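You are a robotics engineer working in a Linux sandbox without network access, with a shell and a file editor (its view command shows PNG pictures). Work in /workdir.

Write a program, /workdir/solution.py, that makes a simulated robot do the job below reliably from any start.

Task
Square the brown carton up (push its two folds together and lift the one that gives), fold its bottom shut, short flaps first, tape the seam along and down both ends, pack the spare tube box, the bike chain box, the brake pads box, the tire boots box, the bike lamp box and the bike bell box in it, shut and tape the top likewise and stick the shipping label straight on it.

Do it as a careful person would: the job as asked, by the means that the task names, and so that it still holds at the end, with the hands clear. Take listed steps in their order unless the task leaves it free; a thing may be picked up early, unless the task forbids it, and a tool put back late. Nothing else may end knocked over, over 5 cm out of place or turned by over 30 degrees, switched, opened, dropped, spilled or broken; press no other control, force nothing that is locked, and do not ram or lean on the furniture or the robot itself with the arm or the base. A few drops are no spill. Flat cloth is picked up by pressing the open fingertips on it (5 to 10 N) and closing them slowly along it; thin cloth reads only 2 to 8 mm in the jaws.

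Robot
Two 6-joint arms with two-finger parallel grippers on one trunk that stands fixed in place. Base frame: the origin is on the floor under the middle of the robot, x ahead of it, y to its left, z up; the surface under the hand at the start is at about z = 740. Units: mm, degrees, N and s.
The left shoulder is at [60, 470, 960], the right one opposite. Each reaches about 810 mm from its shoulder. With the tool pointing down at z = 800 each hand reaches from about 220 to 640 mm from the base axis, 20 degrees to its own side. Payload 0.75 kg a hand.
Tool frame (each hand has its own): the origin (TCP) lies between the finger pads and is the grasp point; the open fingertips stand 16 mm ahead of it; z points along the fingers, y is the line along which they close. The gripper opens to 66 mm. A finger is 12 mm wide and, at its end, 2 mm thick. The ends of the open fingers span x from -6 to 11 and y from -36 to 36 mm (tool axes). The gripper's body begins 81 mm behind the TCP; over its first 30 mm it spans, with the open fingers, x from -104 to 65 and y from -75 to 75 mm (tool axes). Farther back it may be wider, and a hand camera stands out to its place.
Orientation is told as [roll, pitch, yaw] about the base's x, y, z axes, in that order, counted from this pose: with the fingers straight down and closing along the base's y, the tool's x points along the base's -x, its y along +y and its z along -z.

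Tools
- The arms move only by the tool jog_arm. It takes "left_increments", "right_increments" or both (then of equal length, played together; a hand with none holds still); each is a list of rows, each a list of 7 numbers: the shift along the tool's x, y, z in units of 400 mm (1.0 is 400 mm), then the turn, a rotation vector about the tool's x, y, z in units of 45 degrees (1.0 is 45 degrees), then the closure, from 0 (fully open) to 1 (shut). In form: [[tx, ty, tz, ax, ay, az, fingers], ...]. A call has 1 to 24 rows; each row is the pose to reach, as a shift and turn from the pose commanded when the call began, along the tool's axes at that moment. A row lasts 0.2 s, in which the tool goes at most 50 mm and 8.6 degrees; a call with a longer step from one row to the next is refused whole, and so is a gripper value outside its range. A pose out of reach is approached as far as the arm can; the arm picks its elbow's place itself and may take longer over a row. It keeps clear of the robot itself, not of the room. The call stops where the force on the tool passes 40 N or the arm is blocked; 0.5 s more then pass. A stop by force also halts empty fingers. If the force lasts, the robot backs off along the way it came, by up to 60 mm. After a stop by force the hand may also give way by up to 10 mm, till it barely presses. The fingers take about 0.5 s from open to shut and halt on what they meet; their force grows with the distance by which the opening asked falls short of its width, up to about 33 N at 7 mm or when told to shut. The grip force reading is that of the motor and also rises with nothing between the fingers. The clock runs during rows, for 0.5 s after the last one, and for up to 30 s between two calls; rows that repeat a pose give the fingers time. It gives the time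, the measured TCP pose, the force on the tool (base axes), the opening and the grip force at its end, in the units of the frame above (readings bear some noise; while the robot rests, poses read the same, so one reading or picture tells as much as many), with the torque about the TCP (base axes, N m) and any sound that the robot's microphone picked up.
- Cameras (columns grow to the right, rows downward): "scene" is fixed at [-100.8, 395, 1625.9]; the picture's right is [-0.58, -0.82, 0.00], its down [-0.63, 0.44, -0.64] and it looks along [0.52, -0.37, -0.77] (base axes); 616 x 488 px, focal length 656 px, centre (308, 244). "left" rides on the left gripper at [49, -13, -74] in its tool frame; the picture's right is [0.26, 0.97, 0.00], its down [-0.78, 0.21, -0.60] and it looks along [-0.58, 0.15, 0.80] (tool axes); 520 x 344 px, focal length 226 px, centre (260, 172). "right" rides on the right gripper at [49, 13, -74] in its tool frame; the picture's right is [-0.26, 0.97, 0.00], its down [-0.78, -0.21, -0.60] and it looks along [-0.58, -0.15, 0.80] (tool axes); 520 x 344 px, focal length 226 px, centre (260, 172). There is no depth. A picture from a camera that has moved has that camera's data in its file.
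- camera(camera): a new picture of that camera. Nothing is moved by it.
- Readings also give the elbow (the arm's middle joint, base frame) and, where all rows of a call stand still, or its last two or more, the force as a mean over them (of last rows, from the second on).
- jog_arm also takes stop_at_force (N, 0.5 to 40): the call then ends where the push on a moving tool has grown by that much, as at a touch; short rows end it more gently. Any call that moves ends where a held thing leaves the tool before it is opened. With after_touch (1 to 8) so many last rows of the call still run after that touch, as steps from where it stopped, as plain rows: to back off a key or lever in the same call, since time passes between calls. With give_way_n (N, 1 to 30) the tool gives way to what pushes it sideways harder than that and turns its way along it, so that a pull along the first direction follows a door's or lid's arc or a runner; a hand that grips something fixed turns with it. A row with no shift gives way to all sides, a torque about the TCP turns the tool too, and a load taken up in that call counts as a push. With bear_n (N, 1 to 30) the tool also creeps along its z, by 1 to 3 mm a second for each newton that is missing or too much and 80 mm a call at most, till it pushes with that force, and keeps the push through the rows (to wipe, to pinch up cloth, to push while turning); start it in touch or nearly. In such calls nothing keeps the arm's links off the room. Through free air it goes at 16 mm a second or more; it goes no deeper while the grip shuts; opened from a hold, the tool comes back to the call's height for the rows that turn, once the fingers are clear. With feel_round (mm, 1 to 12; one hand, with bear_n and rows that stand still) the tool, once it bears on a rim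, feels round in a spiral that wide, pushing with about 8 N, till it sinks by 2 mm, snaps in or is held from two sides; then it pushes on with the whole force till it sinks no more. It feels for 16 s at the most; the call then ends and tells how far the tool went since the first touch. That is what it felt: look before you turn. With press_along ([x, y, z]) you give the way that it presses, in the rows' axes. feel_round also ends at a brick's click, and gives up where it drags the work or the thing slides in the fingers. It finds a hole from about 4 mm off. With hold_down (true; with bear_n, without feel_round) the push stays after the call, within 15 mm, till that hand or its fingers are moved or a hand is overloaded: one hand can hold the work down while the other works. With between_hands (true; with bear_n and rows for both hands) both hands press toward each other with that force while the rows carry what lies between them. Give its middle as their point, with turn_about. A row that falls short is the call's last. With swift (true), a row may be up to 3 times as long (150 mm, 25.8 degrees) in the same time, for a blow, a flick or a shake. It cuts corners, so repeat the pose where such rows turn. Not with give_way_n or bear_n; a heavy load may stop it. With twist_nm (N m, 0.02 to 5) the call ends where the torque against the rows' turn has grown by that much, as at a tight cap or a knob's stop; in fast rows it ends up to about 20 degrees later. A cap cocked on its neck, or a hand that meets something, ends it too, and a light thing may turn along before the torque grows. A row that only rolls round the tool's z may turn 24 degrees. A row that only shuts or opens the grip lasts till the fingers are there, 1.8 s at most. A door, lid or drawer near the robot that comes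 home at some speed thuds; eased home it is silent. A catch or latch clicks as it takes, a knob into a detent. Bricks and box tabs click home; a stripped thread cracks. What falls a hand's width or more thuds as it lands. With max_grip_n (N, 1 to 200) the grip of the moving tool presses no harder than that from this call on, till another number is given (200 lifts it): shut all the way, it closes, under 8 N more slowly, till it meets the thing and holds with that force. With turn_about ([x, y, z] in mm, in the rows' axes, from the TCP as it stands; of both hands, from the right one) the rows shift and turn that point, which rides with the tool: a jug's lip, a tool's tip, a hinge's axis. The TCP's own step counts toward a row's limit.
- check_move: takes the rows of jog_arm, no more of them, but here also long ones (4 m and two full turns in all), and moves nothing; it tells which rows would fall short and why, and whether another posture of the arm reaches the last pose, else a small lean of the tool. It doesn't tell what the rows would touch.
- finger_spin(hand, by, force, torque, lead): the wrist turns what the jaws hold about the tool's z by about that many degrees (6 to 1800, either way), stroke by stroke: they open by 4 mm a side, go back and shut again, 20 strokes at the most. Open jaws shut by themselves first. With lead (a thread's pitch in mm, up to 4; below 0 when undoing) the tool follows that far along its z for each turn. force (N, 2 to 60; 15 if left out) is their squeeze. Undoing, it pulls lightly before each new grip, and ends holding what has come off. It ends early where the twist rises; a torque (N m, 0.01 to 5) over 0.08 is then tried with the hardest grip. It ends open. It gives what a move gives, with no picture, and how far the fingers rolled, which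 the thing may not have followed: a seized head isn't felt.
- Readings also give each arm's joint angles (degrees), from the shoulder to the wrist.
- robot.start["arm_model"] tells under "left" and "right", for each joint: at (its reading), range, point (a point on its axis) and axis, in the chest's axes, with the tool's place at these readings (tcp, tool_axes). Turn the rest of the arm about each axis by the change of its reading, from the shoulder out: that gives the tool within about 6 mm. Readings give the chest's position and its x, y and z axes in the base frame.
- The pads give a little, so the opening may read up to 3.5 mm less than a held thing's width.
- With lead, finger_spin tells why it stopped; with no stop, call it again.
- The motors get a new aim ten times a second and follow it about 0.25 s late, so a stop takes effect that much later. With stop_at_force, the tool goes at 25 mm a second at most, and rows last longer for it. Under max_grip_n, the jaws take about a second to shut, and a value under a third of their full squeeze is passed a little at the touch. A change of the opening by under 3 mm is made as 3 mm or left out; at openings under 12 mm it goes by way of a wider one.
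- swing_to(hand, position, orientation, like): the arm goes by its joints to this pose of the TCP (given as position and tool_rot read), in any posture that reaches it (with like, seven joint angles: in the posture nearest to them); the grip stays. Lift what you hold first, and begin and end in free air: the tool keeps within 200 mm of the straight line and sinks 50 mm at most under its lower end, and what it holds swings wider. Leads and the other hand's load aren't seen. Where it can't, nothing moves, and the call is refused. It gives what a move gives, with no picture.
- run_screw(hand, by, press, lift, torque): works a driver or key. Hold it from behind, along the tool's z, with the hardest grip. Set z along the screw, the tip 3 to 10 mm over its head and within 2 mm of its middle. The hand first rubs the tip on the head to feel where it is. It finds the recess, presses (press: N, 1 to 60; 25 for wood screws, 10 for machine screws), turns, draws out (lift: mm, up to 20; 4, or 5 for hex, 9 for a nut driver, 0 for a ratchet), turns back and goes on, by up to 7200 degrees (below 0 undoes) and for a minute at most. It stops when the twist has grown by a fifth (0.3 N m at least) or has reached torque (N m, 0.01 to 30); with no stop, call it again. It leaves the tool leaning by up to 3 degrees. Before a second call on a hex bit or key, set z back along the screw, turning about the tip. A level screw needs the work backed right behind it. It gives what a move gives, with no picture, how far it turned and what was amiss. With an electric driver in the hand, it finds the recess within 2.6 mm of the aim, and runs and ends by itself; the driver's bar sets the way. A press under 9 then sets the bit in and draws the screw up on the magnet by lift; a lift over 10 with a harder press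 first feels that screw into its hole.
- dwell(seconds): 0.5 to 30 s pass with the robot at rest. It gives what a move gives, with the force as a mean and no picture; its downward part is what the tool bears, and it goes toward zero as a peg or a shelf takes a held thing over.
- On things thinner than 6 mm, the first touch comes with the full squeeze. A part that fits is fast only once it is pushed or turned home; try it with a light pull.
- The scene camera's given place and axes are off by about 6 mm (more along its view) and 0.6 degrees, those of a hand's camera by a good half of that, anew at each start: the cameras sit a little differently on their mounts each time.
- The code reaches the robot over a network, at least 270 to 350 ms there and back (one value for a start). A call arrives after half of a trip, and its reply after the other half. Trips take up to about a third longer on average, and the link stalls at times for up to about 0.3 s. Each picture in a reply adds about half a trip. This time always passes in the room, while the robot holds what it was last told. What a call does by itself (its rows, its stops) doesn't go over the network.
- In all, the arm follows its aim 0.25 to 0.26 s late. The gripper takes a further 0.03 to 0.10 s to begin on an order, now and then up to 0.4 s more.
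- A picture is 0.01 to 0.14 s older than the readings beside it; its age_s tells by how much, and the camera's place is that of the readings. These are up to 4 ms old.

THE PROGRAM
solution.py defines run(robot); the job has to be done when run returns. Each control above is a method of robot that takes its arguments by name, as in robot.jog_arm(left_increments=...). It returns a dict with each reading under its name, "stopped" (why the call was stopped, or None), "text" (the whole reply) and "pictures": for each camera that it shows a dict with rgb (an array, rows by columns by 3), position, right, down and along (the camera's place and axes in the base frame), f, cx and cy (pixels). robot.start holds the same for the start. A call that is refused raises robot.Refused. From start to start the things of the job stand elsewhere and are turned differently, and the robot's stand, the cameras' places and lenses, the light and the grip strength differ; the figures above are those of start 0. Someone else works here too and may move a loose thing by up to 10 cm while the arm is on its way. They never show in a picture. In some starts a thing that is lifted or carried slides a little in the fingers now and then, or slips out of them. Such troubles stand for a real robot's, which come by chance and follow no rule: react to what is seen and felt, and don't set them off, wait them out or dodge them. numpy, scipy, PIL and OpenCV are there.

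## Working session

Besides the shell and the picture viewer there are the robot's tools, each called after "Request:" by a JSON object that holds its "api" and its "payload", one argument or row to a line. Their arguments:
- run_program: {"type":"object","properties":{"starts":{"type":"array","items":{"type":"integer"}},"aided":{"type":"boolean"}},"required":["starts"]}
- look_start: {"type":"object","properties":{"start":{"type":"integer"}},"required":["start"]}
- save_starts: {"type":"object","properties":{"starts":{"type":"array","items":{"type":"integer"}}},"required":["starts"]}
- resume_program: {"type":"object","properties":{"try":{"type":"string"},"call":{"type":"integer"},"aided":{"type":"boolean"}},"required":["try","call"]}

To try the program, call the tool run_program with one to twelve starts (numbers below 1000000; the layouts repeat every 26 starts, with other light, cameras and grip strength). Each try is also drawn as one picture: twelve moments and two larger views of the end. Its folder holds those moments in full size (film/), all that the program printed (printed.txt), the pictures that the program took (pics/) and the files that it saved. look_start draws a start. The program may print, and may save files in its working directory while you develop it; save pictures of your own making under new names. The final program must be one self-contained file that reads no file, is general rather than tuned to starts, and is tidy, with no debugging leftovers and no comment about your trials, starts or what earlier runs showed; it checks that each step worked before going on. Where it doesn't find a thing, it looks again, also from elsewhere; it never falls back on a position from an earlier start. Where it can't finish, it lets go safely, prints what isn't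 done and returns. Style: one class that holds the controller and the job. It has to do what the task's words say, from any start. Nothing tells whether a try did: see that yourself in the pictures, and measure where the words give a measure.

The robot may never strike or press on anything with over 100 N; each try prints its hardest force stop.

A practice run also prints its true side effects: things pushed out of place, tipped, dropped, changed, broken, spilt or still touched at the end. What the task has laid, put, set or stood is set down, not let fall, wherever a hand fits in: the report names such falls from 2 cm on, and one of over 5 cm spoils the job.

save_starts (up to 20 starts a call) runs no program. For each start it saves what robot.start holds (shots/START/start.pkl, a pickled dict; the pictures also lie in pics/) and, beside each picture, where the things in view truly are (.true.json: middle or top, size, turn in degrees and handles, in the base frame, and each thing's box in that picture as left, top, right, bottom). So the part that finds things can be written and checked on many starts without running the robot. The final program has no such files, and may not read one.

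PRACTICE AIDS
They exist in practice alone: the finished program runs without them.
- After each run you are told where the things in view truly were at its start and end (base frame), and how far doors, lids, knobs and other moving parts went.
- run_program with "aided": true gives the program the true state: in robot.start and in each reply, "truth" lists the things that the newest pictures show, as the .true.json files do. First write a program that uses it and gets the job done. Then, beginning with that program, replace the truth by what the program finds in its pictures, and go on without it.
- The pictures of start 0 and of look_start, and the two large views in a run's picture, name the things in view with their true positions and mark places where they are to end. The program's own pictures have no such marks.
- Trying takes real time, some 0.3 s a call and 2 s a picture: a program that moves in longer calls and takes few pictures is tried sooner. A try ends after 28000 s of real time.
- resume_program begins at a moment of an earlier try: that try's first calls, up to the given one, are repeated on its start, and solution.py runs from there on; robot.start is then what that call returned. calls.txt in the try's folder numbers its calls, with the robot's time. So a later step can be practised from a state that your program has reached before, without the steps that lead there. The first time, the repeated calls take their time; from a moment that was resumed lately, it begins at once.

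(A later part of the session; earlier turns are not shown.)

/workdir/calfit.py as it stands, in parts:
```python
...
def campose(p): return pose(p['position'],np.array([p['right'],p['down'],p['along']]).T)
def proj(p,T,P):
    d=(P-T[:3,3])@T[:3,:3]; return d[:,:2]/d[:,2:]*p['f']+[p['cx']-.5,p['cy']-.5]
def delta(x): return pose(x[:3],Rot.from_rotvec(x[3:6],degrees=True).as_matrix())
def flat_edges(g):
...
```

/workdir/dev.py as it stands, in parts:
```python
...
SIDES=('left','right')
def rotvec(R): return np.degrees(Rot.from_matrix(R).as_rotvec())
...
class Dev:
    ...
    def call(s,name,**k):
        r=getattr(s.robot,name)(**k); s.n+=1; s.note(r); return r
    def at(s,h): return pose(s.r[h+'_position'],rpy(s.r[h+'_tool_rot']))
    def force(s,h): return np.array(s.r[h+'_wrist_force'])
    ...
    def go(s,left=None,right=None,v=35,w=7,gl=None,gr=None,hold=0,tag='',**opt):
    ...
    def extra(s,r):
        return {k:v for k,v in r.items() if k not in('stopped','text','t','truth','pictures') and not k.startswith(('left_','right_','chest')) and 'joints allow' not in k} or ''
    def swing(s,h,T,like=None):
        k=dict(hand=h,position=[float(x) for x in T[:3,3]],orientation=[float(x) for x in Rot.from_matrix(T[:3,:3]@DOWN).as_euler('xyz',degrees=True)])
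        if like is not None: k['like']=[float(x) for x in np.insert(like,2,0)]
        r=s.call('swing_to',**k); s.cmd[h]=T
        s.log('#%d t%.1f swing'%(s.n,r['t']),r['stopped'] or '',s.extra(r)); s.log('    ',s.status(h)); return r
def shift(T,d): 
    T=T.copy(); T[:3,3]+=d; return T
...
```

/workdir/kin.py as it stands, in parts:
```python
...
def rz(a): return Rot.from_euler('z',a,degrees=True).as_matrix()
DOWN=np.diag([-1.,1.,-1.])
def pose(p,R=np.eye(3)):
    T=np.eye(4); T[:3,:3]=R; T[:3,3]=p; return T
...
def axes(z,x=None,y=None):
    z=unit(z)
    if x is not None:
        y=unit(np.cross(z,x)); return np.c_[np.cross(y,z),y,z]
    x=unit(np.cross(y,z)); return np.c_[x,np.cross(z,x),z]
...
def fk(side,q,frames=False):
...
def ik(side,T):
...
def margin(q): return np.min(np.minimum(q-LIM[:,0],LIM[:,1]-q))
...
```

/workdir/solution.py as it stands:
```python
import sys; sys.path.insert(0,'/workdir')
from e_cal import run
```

```bash
cd /workdir; cat > calfit2.py <<'E'
from calfit import *
D=pickle.load(open('cal.pkl','rb'))
def jac(h,q):
    T=fk(h,q); J=[]
    for i in range(6):
        d=np.zeros(6); d[i]=.01; U=fk(h,q+d); J.append(np.r_[(U[:3,3]-T[:3,3]),rotvec(U[:3,:3]@T[:3,:3].T)]/.01)
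    return np.array(J).T
def grav(h,q):
    def U(q):
        T,(sh,el,wr),_=fk(h,q,True)
        return 9.81e-3*(0.8*(sh[2]+.7*(el[2]-sh[2]))+0.32*(el[2]+.35*(wr[2]-el[2]))+.41*(el[2]+.85*(wr[2]-el[2]))+.12*wr[2]+0.7*(wr+T[:3,:3]@[-8,0,85])[2])
    return -np.array([(U(q+np.eye(6)[i]*.01)-U(q))/np.radians(.01) for i in range(6)])
for k,L in D.items():
    h=k[1]
    for s in L:
        s['G']=grav(h,s['q']); J=jac(h,s['q']); s['tau']=np.r_[np.array(s['F'])*1e-3*57.3,s['Tq']]@J
        s['e']=min(ik(h,s['cmd']),key=lambda x:np.abs(x-s['q']).sum())-s['q']
def predict(h,s,x,mode):
    dq=x[:6].copy()
    if 'g' in mode: dq+=x[12:18]*s['G']
    if 'b' in mode: dq+=x[18:24]*np.sign(s['G'])
    if 'f' in mode: dq+=x[24:30]*np.sign(s['tau'])
    if 's' in mode: dq+=x[30:36]*np.sin(np.radians(s['q']))+x[36:42]*np.cos(np.radians(s['q']))
    At=fk(h,s['q']+dq)@np.linalg.inv(fk(h,s['q']))@s['A']
    return At, At@np.linalg.inv(s['A'])@s['T0']@delta(x[6:12])
if __name__=='__main__':
  P,_,_=flat_edges([148,151,-238,-241,131.,127])
  for (st,h),L in D.items():
    L=[s for s in L if s['ok'].sum()>70 and s['rms']<.75 and np.linalg.norm(s['At'][:3,3]-s['A'][:3,3])<35]
    for mode in ('','g','gb','gbf','gbs'):
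        def res(x):
            return np.concatenate([((proj(s['p'],predict(h,s,x,mode)[1],P[s['ok']])-s['m'][s['ok']])*s['n'][s['ok']]).sum(1) for s in L]+[x[:6]/3,x[6:9]/1,x[9:12]/.1,x[12:]/1])
        r=least_squares(res,np.zeros(42),loss='soft_l1',max_nfev=25); x=r.x
        np.set_printoptions(precision=2)
        print(st,h,len(L),mode,'med %.2f rms %.2f'%(np.median(abs(r.fun[:-42])),r.fun[:-42].std()),'off',x[:6],'cam',x[6:12] if mode in('','gb') else '',*[(m,x[12+6*i:18+6*i]) for i,m in enumerate('gbf') if m in mode and mode!='gbs'])
E
time python3 calfit2.py
```

```text
21 left 21  med 0.49 rms 0.82 off [-1.15 -0.16 -0.11  2.59  1.3   3.33] cam [-1.42  1.77  0.8   0.22 -0.18 -0.1 ]
21 left 21 g med 0.49 rms 0.81 off [-1.17 -0.24  0.15  2.63  1.32  3.25] cam  ('g', array([ 0.  ,  0.  , -0.07,  0.15,  0.01,  2.57]))
21 left 21 gb med 0.49 rms 0.81 off [-1.17 -0.22  0.14  2.63  1.32  3.25] cam [-1.18  1.77  1.24  0.23 -0.18 -0.14] ('g', array([ 0.  ,  0.  , -0.07,  0.13,  0.06,  2.25])) ('b', array([ 0.01, -0.02,  0.02,  0.01, -0.  ,  0.01]))
21 left 21 gbf med 0.46 rms 0.77 off [-1.19 -0.27  0.19  2.63  1.29  3.22] cam  ('g', array([-0.  , -0.  , -0.06,  0.15,  0.37,  5.03])) ('b', array([ 0.06, -0.03,  0.02, -0.01, -0.04, -0.02])) ('f', array([-0.05,  0.  ,  0.02,  0.  ,  0.05, -0.  ]))
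21 left 21 gbs med 0.45 rms 0.78 off [-0.72  0.55  0.49  2.73  1.04  3.14] cam 
21 right 16  med 0.40 rms 0.74 off [-1.53 -0.29  0.52  3.99 -0.42 -3.84] cam [-1.28 -0.85  6.74 -0.23 -0.1  -0.07]
21 right 16 g med 0.41 rms 0.70 off [-1.55 -0.68  0.58  4.   -0.53 -3.93] cam  ('g', array([-0.  ,  0.02,  0.05,  0.13, -0.21,  0.22]))
21 right 16 gb med 0.41 rms 0.69 off [-1.55 -0.66  0.52  3.99 -0.57 -3.9 ] cam [-1.28 -0.97  7.56 -0.18 -0.11 -0.06] ('g', array([ 0.  ,  0.02,  0.06,  0.16, -0.61,  0.61])) ('b', array([-0.  , -0.07,  0.06, -0.01,  0.06, -0.03]))
21 right 16 gbf med 0.41 rms 0.68 off [-1.54 -0.61  0.46  3.99 -0.59 -3.9 ] cam  ('g', array([ 0.  ,  0.01,  0.09,  0.07, -0.66,  0.15])) ('b', array([-0.  , -0.07,  0.05,  0.02,  0.06, -0.02])) ('f', array([ 0.  , -0.  ,  0.  , -0.01,  0.02,  0.04]))
21 right 16 gbs med 0.40 rms 0.68 off [-1.22 -0.43  0.77  3.86 -1.01 -3.97] cam 
22 left 21  med 0.74 rms 1.22 off [-0.62  0.06 -0.26 -1.25  2.87 -0.75] cam [ 2.49 -0.11  5.37  0.07  0.21 -0.  ]
22 left 21 g med 0.56 rms 1.04 off [-0.58  1.55 -1.05 -1.27  3.15 -0.63] cam  ('g', array([ 0.  , -0.12,  0.04, -0.19, -0.4 ,  1.73]))
22 left 21 gb med 0.58 rms 1.02 off [-0.59  1.23 -0.8  -1.25  3.14 -0.67] cam [2.93 0.82 3.59 0.04 0.11 0.03] ('g', array([-0.  , -0.11,  0.02, -0.07, -0.22,  4.3 ])) ('b', array([ 0.12,  0.13, -0.09, -0.01, -0.01, -0.05]))
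22 left 21 gbf med 0.57 rms 0.99 off [-0.59  1.31 -0.7  -1.25  3.15 -0.69] cam  ('g', array([ 0.  , -0.11, -0.02, -0.11, -0.21,  6.05])) ('b', array([ 0.19,  0.14, -0.08, -0.02, -0.02, -0.07])) ('f', array([-0.06, -0.01,  0.03, -0.02,  0.01,  0.03]))
22 left 21 gbs med 0.51 rms 0.89 off [ 0.92  2.66 -1.5  -1.19  2.99 -0.59] cam 
22 right 20  med 0.47 rms 0.85 off [-0.26 -0.12 -0.01 -0.72  1.18  2.84] cam [ 2.71 -0.09  2.91  0.36 -0.09 -0.06]
22 right 20 g med 0.40 rms 0.82 off [-0.22  0.5  -0.17 -0.75  1.31  2.9 ] cam  ('g', array([-0.  , -0.05, -0.04, -0.04, -0.03,  0.04]))
22 right 20 gb med 0.40 rms 0.81 off [-0.22  0.44 -0.22 -0.76  1.27  2.9 ] cam [ 2.56 -0.21  2.12  0.3  -0.05 -0.05] ('g', array([ 0.  , -0.05, -0.  ,  0.05, -0.4 , -0.27])) ('b', array([-0.  ,  0.05, -0.02, -0.04,  0.05,  0.  ]))
22 right 20 gbf med 0.39 rms 0.80 off [-0.22  0.46 -0.22 -0.77  1.21  2.9 ] cam  ('g', array([-0.  , -0.07,  0.03,  0.01, -0.37, -1.17])) ('b', array([-0.  ,  0.05, -0.02, -0.04,  0.04, -0.  ])) ('f', array([-0.02,  0.02,  0.01,  0.02,  0.02,  0.04]))
22 right 20 gbs med 0.33 rms 0.72 off [ 0.66  0.45  0.02 -0.78  0.96  2.99] cam 
23 left 21  med 0.50 rms 0.80 off [-0.28 -0.19  0.19 -0.29  0.67 -1.9 ] cam [ 1.41 -0.41  3.74  0.25  0.27  0.05]
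23 left 21 g med 0.51 rms 0.76 off [-0.27  0.26  0.22 -0.3   0.78 -1.87] cam  ('g', array([-0.  , -0.03, -0.08, -0.13, -0.24,  2.44]))
23 left 21 gb med 0.48 rms 0.75 off [-0.26  0.23  0.18 -0.3   0.79 -1.87] cam [ 1.58 -0.16  2.78  0.19  0.22  0.06] ('g', array([ 0.  , -0.03, -0.08, -0.31,  0.15,  2.77])) ('b', array([ 0.2 ,  0.03,  0.02,  0.06, -0.04,  0.  ]))
23 left 21 gbf med 0.49 rms 0.74 off [-0.26  0.21  0.24 -0.31  0.77 -1.88] cam  ('g', array([ 0.  , -0.03, -0.08, -0.42,  0.28,  2.89])) ('b', array([ 0.2 ,  0.02,  0.03,  0.07, -0.05,  0.01])) ('f', array([ 0.01, -0.01,  0.  ,  0.05,  0.01,  0.02]))
23 left 21 gbs med 0.41 rms 0.69 off [ 0.58  1.71 -0.15 -0.23  0.56 -1.86] cam 
23 right 14  med 0.57 rms 0.90 off [-0.75  0.1   0.14  3.22 -0.68  5.45] cam [-0.91  2.39 -5.9   0.13  0.08  0.11]
23 right 14 g med 0.53 rms 0.80 off [-0.77 -1.27  0.98  3.22 -0.87  5.38] cam  ('g', array([ 0.  ,  0.06, -0.03,  1.02,  0.38, -0.97]))
23 right 14 gb med 0.49 rms 0.77 off [-0.76 -1.09  1.06  3.23 -0.81  5.36] cam [-0.72  0.83 -1.96  0.24  0.03  0.07] ('g', array([ 0.  ,  0.05, -0.1 ,  0.78,  0.64,  0.75])) ('b', array([-0.  , -0.12,  0.11,  0.1 , -0.02, -0.1 ]))
23 right 14 gbf med 0.45 rms 0.76 off [-0.77 -1.32  1.25  3.24 -0.83  5.3 ] cam  ('g', array([-0.  ,  0.07, -0.13,  1.  ,  0.74,  0.38])) ('b', array([-0.  , -0.14,  0.13,  0.11, -0.01, -0.12])) ('f', array([-0.03,  0.04, -0.04, -0.06,  0.08,  0.01]))
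23 right 14 gbs med 0.42 rms 0.73 off [-1.61 -1.72  1.92  3.47 -0.8   5.35] cam 
real	1m6.357s
user	1m43.114s
sys	0m0.356s
```

```bash
cd /workdir; cat > sagfit.py <<'E'
from calfit2 import *
np.set_printoptions(precision=3)
for (st,h),L in D.items():
    E=np.array([s['e'] for s in L]);G=np.array([s['G'] for s in L]);T=np.array([s['tau'] for s in L])
    print(st,h,'|tau| p80',np.percentile(abs(T),80,axis=0),'|e|',np.percentile(abs(E),80,axis=0))
    o=[]
    for j in range(6):
        A=np.c_[G[:,j],T[:,j]] if j else np.c_[T[:,j]*0,T[:,j]]
        x=np.linalg.lstsq(A,E[:,j],rcond=None)[0]; o.append([*x,(A@x-E[:,j]).std()])
    print(np.array(o).T)
print(G[:5])
E
python3 sagfit.py
```

```text
21 left |tau| p80 [1.061 1.459 2.828 0.492 2.37  0.061] |e| [0.193 1.436 1.02  0.437 0.503 0.586]
[[ 0.    -0.092 -0.114 -0.54  -0.936 -4.635]
 [ 0.029 -0.188 -0.225  0.085  0.094 -3.672]
 [ 0.153  0.676  0.208  0.321  0.315  0.357]]
21 right |tau| p80 [1.73  1.604 3.553 0.315 2.564 0.062] |e| [0.223 1.757 0.946 0.55  0.434 0.367]
[[ 0.    -0.118 -0.109 -1.052 -0.604 -0.705]
 [ 0.043 -0.158 -0.18  -0.138  0.115 -2.134]
 [ 0.157  0.832  0.222  0.298  0.196  0.298]]
22 left |tau| p80 [1.158 1.35  3.131 0.568 2.47  0.055] |e| [0.184 1.336 1.056 0.538 0.345 0.522]
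[[ 0.    -0.09  -0.112 -0.735 -0.932 -7.013]
 [ 0.027 -0.199 -0.199  0.257  0.063 -2.185]
 [ 0.158  0.641  0.225  0.295  0.234  0.35 ]]
22 right |tau| p80 [1.664 1.691 3.746 0.512 3.06  0.065] |e| [0.224 1.765 1.133 0.495 0.527 0.373]
[[ 0.    -0.129 -0.12  -1.161 -0.348 -8.56 ]
 [ 0.039 -0.025 -0.203  0.129  0.129 -3.247]
 [ 0.168  0.842  0.23   0.237  0.269  0.213]]
23 left |tau| p80 [1.226 1.188 3.023 0.496 2.595 0.07 ] |e| [0.184 1.369 0.928 0.558 0.464 0.565]
[[ 0.    -0.093 -0.106 -0.882 -0.781 -7.428]
 [ 0.036 -0.249 -0.208  0.299  0.067 -2.478]
 [ 0.131  0.654  0.281  0.32   0.28   0.342]]
23 right |tau| p80 [1.61  1.649 3.064 0.329 2.623 0.054] |e| [0.193 1.8   0.861 0.618 0.409 0.396]
[[ 0.    -0.11  -0.105 -1.282  0.012  0.548]
 [ 0.049 -0.256 -0.14   0.263  0.075 -1.395]
 [ 0.13   0.774  0.303  0.326  0.251  0.323]]
[[-0.     5.779  2.784  0.226 -0.259 -0.003]
 [-0.     6.105  2.831  0.268 -0.186 -0.028]
 [-0.     5.576  3.376  0.074  0.179 -0.021]
 [-0.     5.847  3.636  0.361 -0.047 -0.009]
 [-0.     8.367  3.6    0.407 -0.122  0.007]]
```

```bash
cd /workdir; cat > e_sag.py <<'E'
from dev import *
def run(robot):
    d=Dev(robot); rng=np.random.default_rng(0); out=[]
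    home={'left':pose([330,400,1050],DOWN),'right':pose([330,-400,1050],DOWN)}
    out.append(('start',{h:(d.at(h),d.r[h+'_joint angles']) for h in SIDES}))
    for h in SIDES: d.swing(h,home[h],ik(h,home[h])[0])
    q={h:ik(h,home[h])[0] for h in SIDES}
    for i in range(70):
        way={}; qs={}
        for h in SIDES:
            s=1 if h=='right' else -1
            while 1:
                n=q[h]+rng.normal(0,1,6)*[15,18,18,35,25,40]*rng.choice([1,1,0.3,0.04])
                T=fk(h,n)
                if margin(n)>8 and n[2]>25 and n[4]>25 and 900<T[2,3]<1150 and 280<T[0,3]<560 and -560<s*T[1,3]<-130 and T[2,2]<0 and abs(n[3])<110: break
            qs[h]=[q[h]+(n-q[h])*u for u in np.linspace(0,1,7)[1:]]; way[h]=[fk(h,x) for x in qs[h]]; q0=q[h]; q[h]=n
        r=d.go(**way,v=40,w=8)
        a={h:(q[h].copy(),np.delete(d.r[h+'_joint angles'],2),d.at(h),d.force(h),d.r[h+'_ft_torque']) for h in SIDES}
        d.call('dwell',seconds=0.5)
        out.append((a,{h:np.delete(d.r[h+'_joint angles'],2) for h in SIDES},bool(d.extra(r))))
    pickle.dump(out,open('sag.pkl','wb'))
    for h in SIDES: d.swing(h,home[h],ik(h,home[h])[0])
    T=pose([400,-120,790],axes([0.3,0.5,-0.8],x=[0,0,-1])); d.swing('right',shift(T,[0,0,100]),ik('right',T)[0])
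    d.go(right=T,gr=1)
    for k in range(1,14): d.go(right=shift(T,[0,0,-5*k]),tag='press %d'%k,hold=2)
    for k in range(12,3,-2): d.go(right=shift(T,[0,0,-5*k]),tag='rel %d'%k,hold=2)
    d.go(right=T)
    d.go(right=shift(T,[0,0,-60]),v=8,stop_at_force=5,tag='touch'); d.go(right=d.cmd['right'],hold=3,tag='still')
    d.go(right=d.cmd['right'],hold=12,bear_n=8,tag='bear');d.go(right=d.cmd['right'],hold=3,tag='still')
    d.go(right=shift(d.cmd['right'],[0,0,50]))
E
sed -i 's/e_cal/e_sag/' solution.py; sed -i '1a import warnings; warnings.simplefilter("ignore")' solution.py; cat solution.py
```

```text
import sys; sys.path.insert(0,'/workdir')
import warnings; warnings.simplefilter("ignore")
from e_sag import run
```

Request:
{"api": "run_program", "payload": {
  "starts": [21]
}}

```text
start 21: the program ran to its end; ended at 300 s after 170 calls; force stops 4, the hardest at 42 N; side effects: none; picture: runs/007_start21/film.png
truly, at the start (base frame, mm): brown carton middle [405.0, 35.0, 742.0], turned -90.0 degrees; spare tube box middle [535.0, 345.0, 760.0], turned -4.0 degrees; brown carton inside top [360.0, 35.0, 823.0], turned -90.0 degrees; bike chain box middle [525.0, 240.0, 752.0], turned 3.0 degrees; brake pads box middle [410.0, 350.0, 751.0], turned 5.0 degrees; tire boots box middle [405.0, 245.0, 751.0], turned -6.0 degrees; bike lamp box middle [305.0, 345.0, 757.0], turned -86.0 degrees; bike bell box middle [305.0, 240.0, 759.0], turned -95.0 degrees; shipping label middle [490.0, -500.0, 815.0], turned -90.0 degrees; brown carton back bottom flap middle [314.0, -125.0, 751.0], turned to 0.0 degrees (shut 90.0, open 0.0); brown carton back wall middle [405.0, -125.0, 751.0], turned to 178.0 degrees (shut 90.0, open 0.0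); brown carton front bottom flap middle [314.0, 35.0, 742.0], turned to 0.0 degrees (shut 90.0, open 0.0); brown carton left bottom flap middle [318.0, 70.0, 748.0], turned to 0.0 degrees (shut 90.0, open 0.0); brown carton back top flap middle [496.0, -125.0, 751.0], turned to 0.0 degrees (shut 90.0, open 0.0); brown carton left wall middle [405.0, 70.0, 748.0], turned to 2.0 degrees (shut 90.0, open 0.0); brown carton front top flap middle [496.0, 35.0, 742.0], turned to 0.0 degrees (shut 90.0, open 0.0)
truly, at the end (base frame, mm): brown carton middle [413.0, 41.0, 742.0], turned -91.0 degrees; spare tube box middle [535.0, 345.0, 760.0], turned -4.0 degrees; brown carton inside top [368.0, 42.0, 824.0], turned -91.0 degrees; bike chain box middle [525.0, 240.0, 752.0], turned 3.0 degrees; brake pads box middle [410.0, 350.0, 751.0], turned 5.0 degrees; tire boots box middle [405.0, 245.0, 751.0], turned -6.0 degrees; bike lamp box middle [305.0, 345.0, 757.0], turned -86.0 degrees; bike bell box middle [305.0, 240.0, 759.0], turned -95.0 degrees; shipping label middle [490.0, -500.0, 815.0], turned -90.0 degrees; brown carton back wall middle [411.0, -119.0, 751.0], turned to 178.0 degrees (shut 90.0, open 0.0); brown carton back top flap middle [502.0, -120.0, 751.0], turned to 0.0 degrees (shut 90.0, open 0.0); brown carton back bottom flap middle [319.0, -118.0, 751.0], turned to 0.0 degrees (shut 90.0, open 0.0); brown carton front top flap middle [504.0, 40.0, 742.0], turned to -0.0 degrees (shut 90.0, open 0.0); brown carton front bottom flap middle [321.0, 42.0, 742.0], turned to -0.0 degrees (shut 90.0, open 0.0); brown carton left wall middle [413.0, 76.0, 748.0], turned to 2.0 degrees (shut 90.0, open 0.0); red tape gun middle [439.0, -351.0, 769.0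], turned 10.0 degrees
truly, parts that move: brown carton back bottom flap turns from 90 (shut) to 0 (open) degrees: 0 at the start, 0 to 0 on the way, 0 at the end; brown carton back wall turns from 90 (shut) to 0 (open) degrees: 178 at the start, 178 to 178 on the way, 178 at the end; brown carton front bottom flap turns from 90 (shut) to 0 (open) degrees: 0 at the start, 0 to 0 on the way, -0 at the end; brown carton left bottom flap turns from 90 (shut) to 0 (open) degrees: 0 at the start, 0 to 0 on the way, 0 at the end; brown carton back top flap turns from 90 (shut) to 0 (open) degrees: 0 at the start, 0 to 0 on the way, 0 at the end; brown carton left wall turns from 90 (shut) to 0 (open) degrees: 2 at the start, 2 to 2 on the way, 2 at the end; brown carton front top flap turns from 90 (shut) to 0 (open) degrees: 0 at the start, 0 to 0 on the way, -0 at the end; brown carton left top flap turns from 90 (shut) to 0 (open) degrees: 0 at the start, 0 to 0 on the way, -0 at the end
```

```bash
cd /workdir; R=runs/007_start21; tail -n 56 $R/log.txt | paste - - | cut -c1-210 | sed 's/  */ /g' ; cat > sagfit.py <<'E'
import pickle,numpy as np
from kin import *
from dev import rotvec
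import matplotlib
E
cat > sagfit.py <<'E'
import pickle,numpy as np
from kin import *
from dev import rotvec
def grav(h,q):
    def U(q):
        T,(sh,el,wr),_=fk(h,q,True)
        return 9.81e-3*(0.8*(sh[2]+.7*(el[2]-sh[2]))+0.32*(el[2]+.35*(wr[2]-el[2]))+.41*(el[2]+.85*(wr[2]-el[2]))+.12*wr[2]+0.7*(wr+T[:3,:3]@[-8,0,85])[2])
    return -np.array([(U(q+np.eye(6)[i]*.01)-U(q))/np.radians(.01) for i in range(6)])
O=pickle.load(open('runs/007_start21/sag.pkl','rb'))[1:]
np.set_printoptions(precision=2)
print([i for i,o in enumerate(O) if o[2]])
for h in ('left','right'):
    qc=np.array([o[0][h][0] for o in O]);qr=np.array([o[0][h][1] for o in O]);q2=np.array([o[1][h] for o in O])
    G=np.array([grav(h,q) for q in qr])[1:];dq=np.diff(qc,axis=0);E=(qc-qr)[1:]
    print(h,'creep',np.abs(q2-qr).mean(0),np.abs(q2-qr).max(0))
    for j in range(6):
        k=abs(dq[:,j])>3; A=np.c_[G[:,j],np.sign(dq[:,j]),np.ones(len(G)),G[:,j]*np.sign(dq[:,j])][k]
        x=np.linalg.lstsq(A,E[k,j],rcond=1e-4)[0]; print(j,x,(A@x-E[k,j]).std().round(2))
    if h=='left':
        for i in range(14): print(dq[i].round(1),E[i],G[i].round(1))
E
python3 sagfit.py
```

```text
#143 t257.4 swing 	 l p[ 328. 400. 1041.] e[-1.5 -0.2 -9.3] r[ 0.7 1.3 -0.2] F[ 1.2 -1.7 -5.5] T[ 0.3 -2.6 0.3] gap 66.1 gf 0 q[ 15 -14 109 0 87 15]
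#144 t259.3 swing 	 r p[ 327. -401. 1040.] e[-2.7 -1. -9.8] r[-0.7 2. 0.5] F[-0.2 0.9 -4.5] T[-1.4 2.2 0.1] gap 66.1 gf 0 q[ 15 -14 109 0 87 14]
#145 t261.6 swing 	 r p[ 399. -122. 887.] e[-0.6 -1.5 -2.6] r[-0.5 0.6 -0.2] F[1.1 0.5 3.4] T[-1.2 1.6 1. ] gap 66.1 gf 0 q[ 42 16 112 29 21 -42]
#146 t263.1 	 r p[ 400. -120. 786.] e[-0.2 -0.3 -4. ] r[-0.5 -0. 1.2] F[0.3 0.3 2. ] T[1. 1.3 1.7] gap 0.0 gf 25 q[ 42 30 114 81 11 -97]
#147 t264.5 press 1 	 r p[ 400. -120. 782.] e[ 0.4 -0.2 -3.3] r[-0.2 0.3 0.4] F[-0.3 -1.1 2. ] T[0.9 0.6 2.1] gap 0.0 gf 24 q[ 42 30 114 86 10 -100]
#148 t265.9 press 2 	 r p[ 400. -121. 777.] e[ 0.1 -0.7 -3.3] r[-0.2 0.3 0.3] F[ 1.2 -0.3 1.3] T[1.4 1. 1.7] gap 0.0 gf 24 q[ 42 31 114 90 10 -104]
#149 t267.3 press 3 	 r p[ 400. -121. 772.] e[-0.1 -0.9 -2.9] r[-0.2 0.3 0.3] F[ 0. -0.7 1.1] T[0.7 0.7 1.4] gap 0.0 gf 24 q[ 42 32 114 93 10 -108]
#150 t268.7 press 4 	 r p[ 400. -121. 768.] e[ 0.2 -1. -1.9] r[-0.2 0.1 0.2] F[-1.2 -1.4 5.5] T[-0.6 -0.5 0.7] gap 0.0 gf 24 q[ 42 32 114 98 10 -113]
#151 t270.1 press 5 	 r p[ 401. -120. 768.] e[1.1 0.1 2.8] r[ 0.1 -0.2 0. ] F[-5. -4.7 12.7] T[-3. -0.5 -0.4] gap 0.0 gf 25 q[ 42 33 114 101 10 -116]
#152 t271.5 press 6 	 r p[ 402. -119. 768.] e[1.8 0.9 7.7] r[ 0.4 -0.5 0.1] F[-7.5 -6. 18. ] T[-3. -0.6 -1. ] gap 0.0 gf 24 q[ 42 33 114 105 10 -119]
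#153 t272.9 press 7 	 r p[ 403. -118. 768.] e[ 2.9 2.1 12.7] r[ 0.9 -0.9 0.2] F[-11.1 -10.2 23.9] T[-3.1 0.2 -0.6] gap 0.0 gf 24 q[ 42 33 114 108 11 -123]
#154 t274.4 press 8 	 r p[ 404. -117. 768.] e[ 4.2 3.4 17.6] r[ 1.4 -1.3 0.3] F[-14.1 -11. 29.9] T[-3.6 0.2 -0.5] gap 0.0 gf 24 q[ 42 33 114 111 11 -126]
#155 t275.7 press 9 STOP stopped in row 3 (right hand): the force on the tool passed its limit at 40 N (the readings are from after the stop); the commanded pose is now the measured one {'stops so far': '1, the
#156 t277.2 press 10 {'stops so far': '1, the hardest at 40 N'}	 r p[ 408. -112. 768.] e[ 8.2 8. 27.7] r[ 2.3 -2.6 0.4] F[-12.8 -12.8 31.9] T[-3.6 0.4 -0.4] gap 0.0 gf 0 q[ 42 34 114 120 12 -1
#157 t278.4 press 11 STOP stopped in row 2 (right hand): the force on the tool passed its limit at 40 N (the readings are from after the stop); the commanded pose is now the measured one {'stops so far': '2, th
#158 t279.9 press 12 STOP stopped in row 4 (right hand): the force on the tool passed its limit at 40 N (the readings are from after the stop); the commanded pose is now the measured one {'stops so far': '3, th
#159 t281.3 press 13 STOP stopped in row 4 (right hand): the force on the tool passed its limit at 42 N (the readings are from after the stop); the commanded pose is now the measured one {'stops so far': '4, th
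#160 t282.9 rel 12 {'stops so far': '4, the hardest at 42 N'}	 r p[ 415. -105. 768.] e[15.4 15.3 37.9] r[ 4. -3.2 0. ] F[-1.5 -1.5 24.9] T[ 3. -1.1 0.8] gap 0.0 gf 0 q[ 42 35 112 124 13 -138]
#161 t284.4 rel 10 {'stops so far': '4, the hardest at 42 N'}	 r p[ 414. -106. 768.] e[14.1 13.8 28. ] r[ 3.3 -2.6 0.1] F[ 5.5 6.9 10.1] T[ 4.8 -0.7 0.6] gap 0.0 gf 0 q[ 42 35 112 119 12 -134]
#162 t285.8 rel 8 {'stops so far': '4, the hardest at 42 N'}	 r p[ 409. -111. 768.] e[ 9.3 8.8 18.1] r[ 2. -1.7 0.2] F[5.7 6.6 3.4] T[4.1 0.2 0.7] gap 0.0 gf 0 q[ 42 34 113 112 12 -127]
#163 t287.2 rel 6 {'stops so far': '4, the hardest at 42 N'}	 r p[ 405. -116. 768.] e[4.8 4.3 8. ] r[ 0.8 -1. 0. ] F[6.5 5.7 0.1] T[2.5 0.4 2. ] gap 0.0 gf 0 q[ 42 33 114 107 10 -122]
#164 t288.6 rel 4 {'stops so far': '4, the hardest at 42 N'}	 r p[ 400. -120. 768.] e[ 0.4 0. -2.1] r[-0.2 -0.2 0.2] F[ 5.4 4.7 -6.4] T[2.3 1.2 0.8] gap 0.0 gf 0 q[ 42 32 114 99 10 -114]
#165 t289.6 {'stops so far': '4, the hardest at 42 N'}	 r p[ 400. -121. 785.] e[-0.3 -0.9 -5.3] r[-0.4 0.3 -0.4] F[ 6. 4. -7.3] T[1.1 1.1 0.4] gap 0.0 gf 0 q[ 42 30 115 83 10 -96]
#166 t291.9 touch STOP stopped in row 5 (right hand): the force on the tool changed by as much as was asked; the commanded pose now lies on the row's line, as far along as the tool got {'stops so far': '4, the 
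#167 t293.5 still {'stops so far': '4, the hardest at 42 N'}	 r p[ 400. -121. 768.] e[-1. -0.6 0.1] r[-0.1 0.6 -0.2] F[ 2.4 2.4 -1.9] T[-0.1 -0.1 -1.1] gap 0.0 gf 0 q[ 42 32 115 99 10 -114]
#168 t296.9 bear {'stops so far': '4, the hardest at 42 N'}	 r p[ 405. -116. 768.] e[ 4.3 4.3 -0.2] r[ 0.4 0.1 -0.4] F[-6.2 -6.6 12.5] T[-2.2 -0.5 -0.1] gap 0.0 gf 0 q[ 42 33 114 101 10 -116]
#169 t298.5 still {'stops so far': '4, the hardest at 42 N'}	 r p[ 405. -116. 768.] e[0.1 0.1 0. ] r[0. 0. 0.] F[-7.1 -6.9 11.5] T[-2.1 -0.9 -0.5] gap 0.0 gf 0 q[ 42 33 113 101 10 -116]
#170 t299.8 {'stops so far': '4, the hardest at 42 N'}	 r p[ 404. -117. 804.] e[ -1.7 -0.9 -14.2] r[-0.9 1.1 -0.4] F[ 4.4 4.2 -6. ] T[ 0. -1.5 -1.6] gap 0.0 gf 0 q[ 42 27 113 62 11 -75]
[]
left creep [0.01 0.02 0.03 0.06 0.03 0.03] [0.1 0.3 0.3 0.3 0.4 0.3]
0 [ 0.    0.13 -0.01  0.  ] 0.09
1 [-0.15  0.25 -0.04  0.07] 0.11
2 [-0.15  0.18  0.11  0.07] 0.16
3 [-0.97  0.14  0.08  0.38] 0.11
4 [-0.58  0.27 -0.08  0.05] 0.17
5 [-1.8   0.2   0.04 -1.6 ] 0.18
[ -1.9  24.6 -12.   12.3  22.6   3.8] [-0.23 -0.13 -0.85  0.4   0.41  0.23] [-0.   5.5  3.3 -0.1 -0.3 -0. ]
[  8.1   3.9   6.4 -22.9  -3.2  31.4] [ 0.18 -0.27  0.15 -0.18 -0.13  0.49] [-0.   5.5  3.   0.1 -0.4 -0. ]
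[-0.   3.5 -7.   4.1  3.2  8.4] [ 0.16 -0.32 -0.71 -0.03  0.3   0.45] [-0.   6.   3.   0.1 -0.4 -0. ]
[ 0.6 -0.4  1.3 -1.8 -0.7  1.5] [ 0.17 -0.77  0.2  -0.28 -0.16  0.54] [-0.   6.   3.   0.1 -0.4 -0. ]
[-0.8 -1.   0.4  1.4 -0.2 -1.7] [-0.24 -1.57  0.17  0.21 -0.03  0.02] [-0.   5.9  3.   0.1 -0.4 -0. ]
[ 0.5 -0.4  1.1  7.3 -5.7 17.1] [ 0.15 -1.58  0.06  0.19 -0.12  0.47] [-0.   5.9  3.   0.  -0.3 -0. ]
[  5.7   5.7  -6.5 -66.6  -2.7 -32.1] [-0.   -0.23 -0.7  -0.86 -0.54  0.13] [-0.   6.6  3.3  0.5 -0.3 -0. ]
[4.1 5.8 0.3 9.6 2.8 7.4] [ 0.12 -0.37 -0.15 -0.04 -0.06  0.38] [-0.   6.8  3.   0.4 -0.3 -0. ]
[ 0.4 -0.1 -0.3  0.7 -0.5  2.2] [ 0.29 -0.52 -0.46 -0.11 -0.23  0.51] [-0.   6.8  3.   0.4 -0.3 -0. ]
[ 0.3 -0.  -0.4 -1.2  3.1 -0.1] [ 0.23 -0.52 -0.77 -0.42  0.23  0.18] [-0.   6.8  3.   0.4 -0.3 -0. ]
[ 1.5 -0.2 -0.9  0.3 -0.   1.7] [ 0.26 -0.86 -0.54 -0.14  0.09  0.39] [-0.   6.9  3.   0.4 -0.3 -0. ]
[-10.6  -8.2 -19.2 -12.1  -0.1  30.7] [-0.3  -2.01 -0.53 -0.66 -0.05  0.5 ] [-0.   6.8  3.6  0.5 -0.1 -0. ]
[ 0.3 -0.3 -0.2 -0.7 -2.9  0.2] [-0.03 -1.58 -0.59 -0.5  -0.29  0.08] [-0.   6.8  3.7  0.6 -0.1 -0. ]
[-0.5  2.3 -2.   0.7 -2.2  3.5] [-0.24 -0.42 -0.72 -0.39 -0.27  0.21] [-0.   6.9  3.7  0.6 -0.1 -0. ]
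right creep [0.01 0.02 0.03 0.03 0.03 0.03] [0.1 0.1 0.2 0.1 0.2 0.3]
0 [-0.    0.15  0.03 -0.  ] 0.13
1 [-0.13 -0.02 -0.13  0.13] 0.12
2 [-0.33 -0.76  0.71  0.36] 0.18
3 [-0.82  0.19  0.02  0.05] 0.12
4 [-0.4   0.25  0.09  0.2 ] 0.14
5 [-5.6   0.26  0.06  0.27] 0.2
```

```bash
cd /workdir; cat > ortho.py <<'E'
import cv2,numpy as np,pickle,sys
from kin import *
from calfit import campose,proj,delta
from scipy.ndimage import map_coordinates
OFF={21:{'left':([-1.15,-0.16,-0.11,2.59,1.3,3.33],[-1.42,1.77,0.8,0.22,-0.18,-0.1]),'right':([-1.53,-0.29,0.52,3.99,-0.42,-3.84],[-1.28,-0.85,4,-0.23,-0.1,-0.07])}}
def truecam(S,st=21):
    p=S['pic'];T0=campose(p);u,_,vt=np.linalg.svd(T0[:3,:3]);T0[:3,:3]=u@vt;h=S['cam']
    if h=='scene': return T0
    q=np.delete(S['r'][h+'_joint angles'],2);o,c=OFF[st][h]
    return fk(h,q+o)@np.linalg.inv(fk(h,q))@T0@delta(np.array(c))
def ortho(S,F,xr,yr,res=2,st=21,grid=20):
    X,Y=np.meshgrid(np.arange(xr[0],xr[1],1/res),np.arange(yr[1],yr[0],-1/res))
    P=(F@np.c_[X.ravel(),Y.ravel(),0*X.ravel(),1+0*X.ravel()].T).T[:,:3]
    u=proj(S['pic'],truecam(S,st),P).reshape(*X.shape,2).astype(np.float32)
    im=cv2.remap(S['pic']['rgb'][:,:,::-1].copy(),u[...,0],u[...,1],cv2.INTER_CUBIC)
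    im=(255*(im/255.)**.7).astype(np.uint8)
    for x in range(int(np.ceil(xr[0]/grid))*grid,xr[1],grid):
        i=int((x-xr[0])*res); im[::3,i]=255; cv2.putText(im,str(x),(i+1,10),0,.33,(0,255,255))
    for y in range(int(np.floor(yr[1]/grid))*grid,yr[0],-grid):
        i=int((yr[1]-y)*res); im[i,::3]=255; cv2.putText(im,str(y),(1,i+10),0,.33,(0,255,255))
    return im
if __name__=='__main__':
    L=lambda n:pickle.load(open('runs/005_start21/shot_%03d_right.pkl'%n,'rb'))
    G=lambda z:pose([439,-351,z],rz(10))
    a=[ortho(L(n),G(z),(-170,180),(-80,80),2.6) for n,z in ((2,794),(5,794),(13,785),(7,794),(2,742),(13,742))]
    cv2.imwrite('v/a.png',np.vstack([np.hstack(a[i:i+2]) for i in (0,2,4)]))
E
python3 ortho.py
```

```text
(no output)
```

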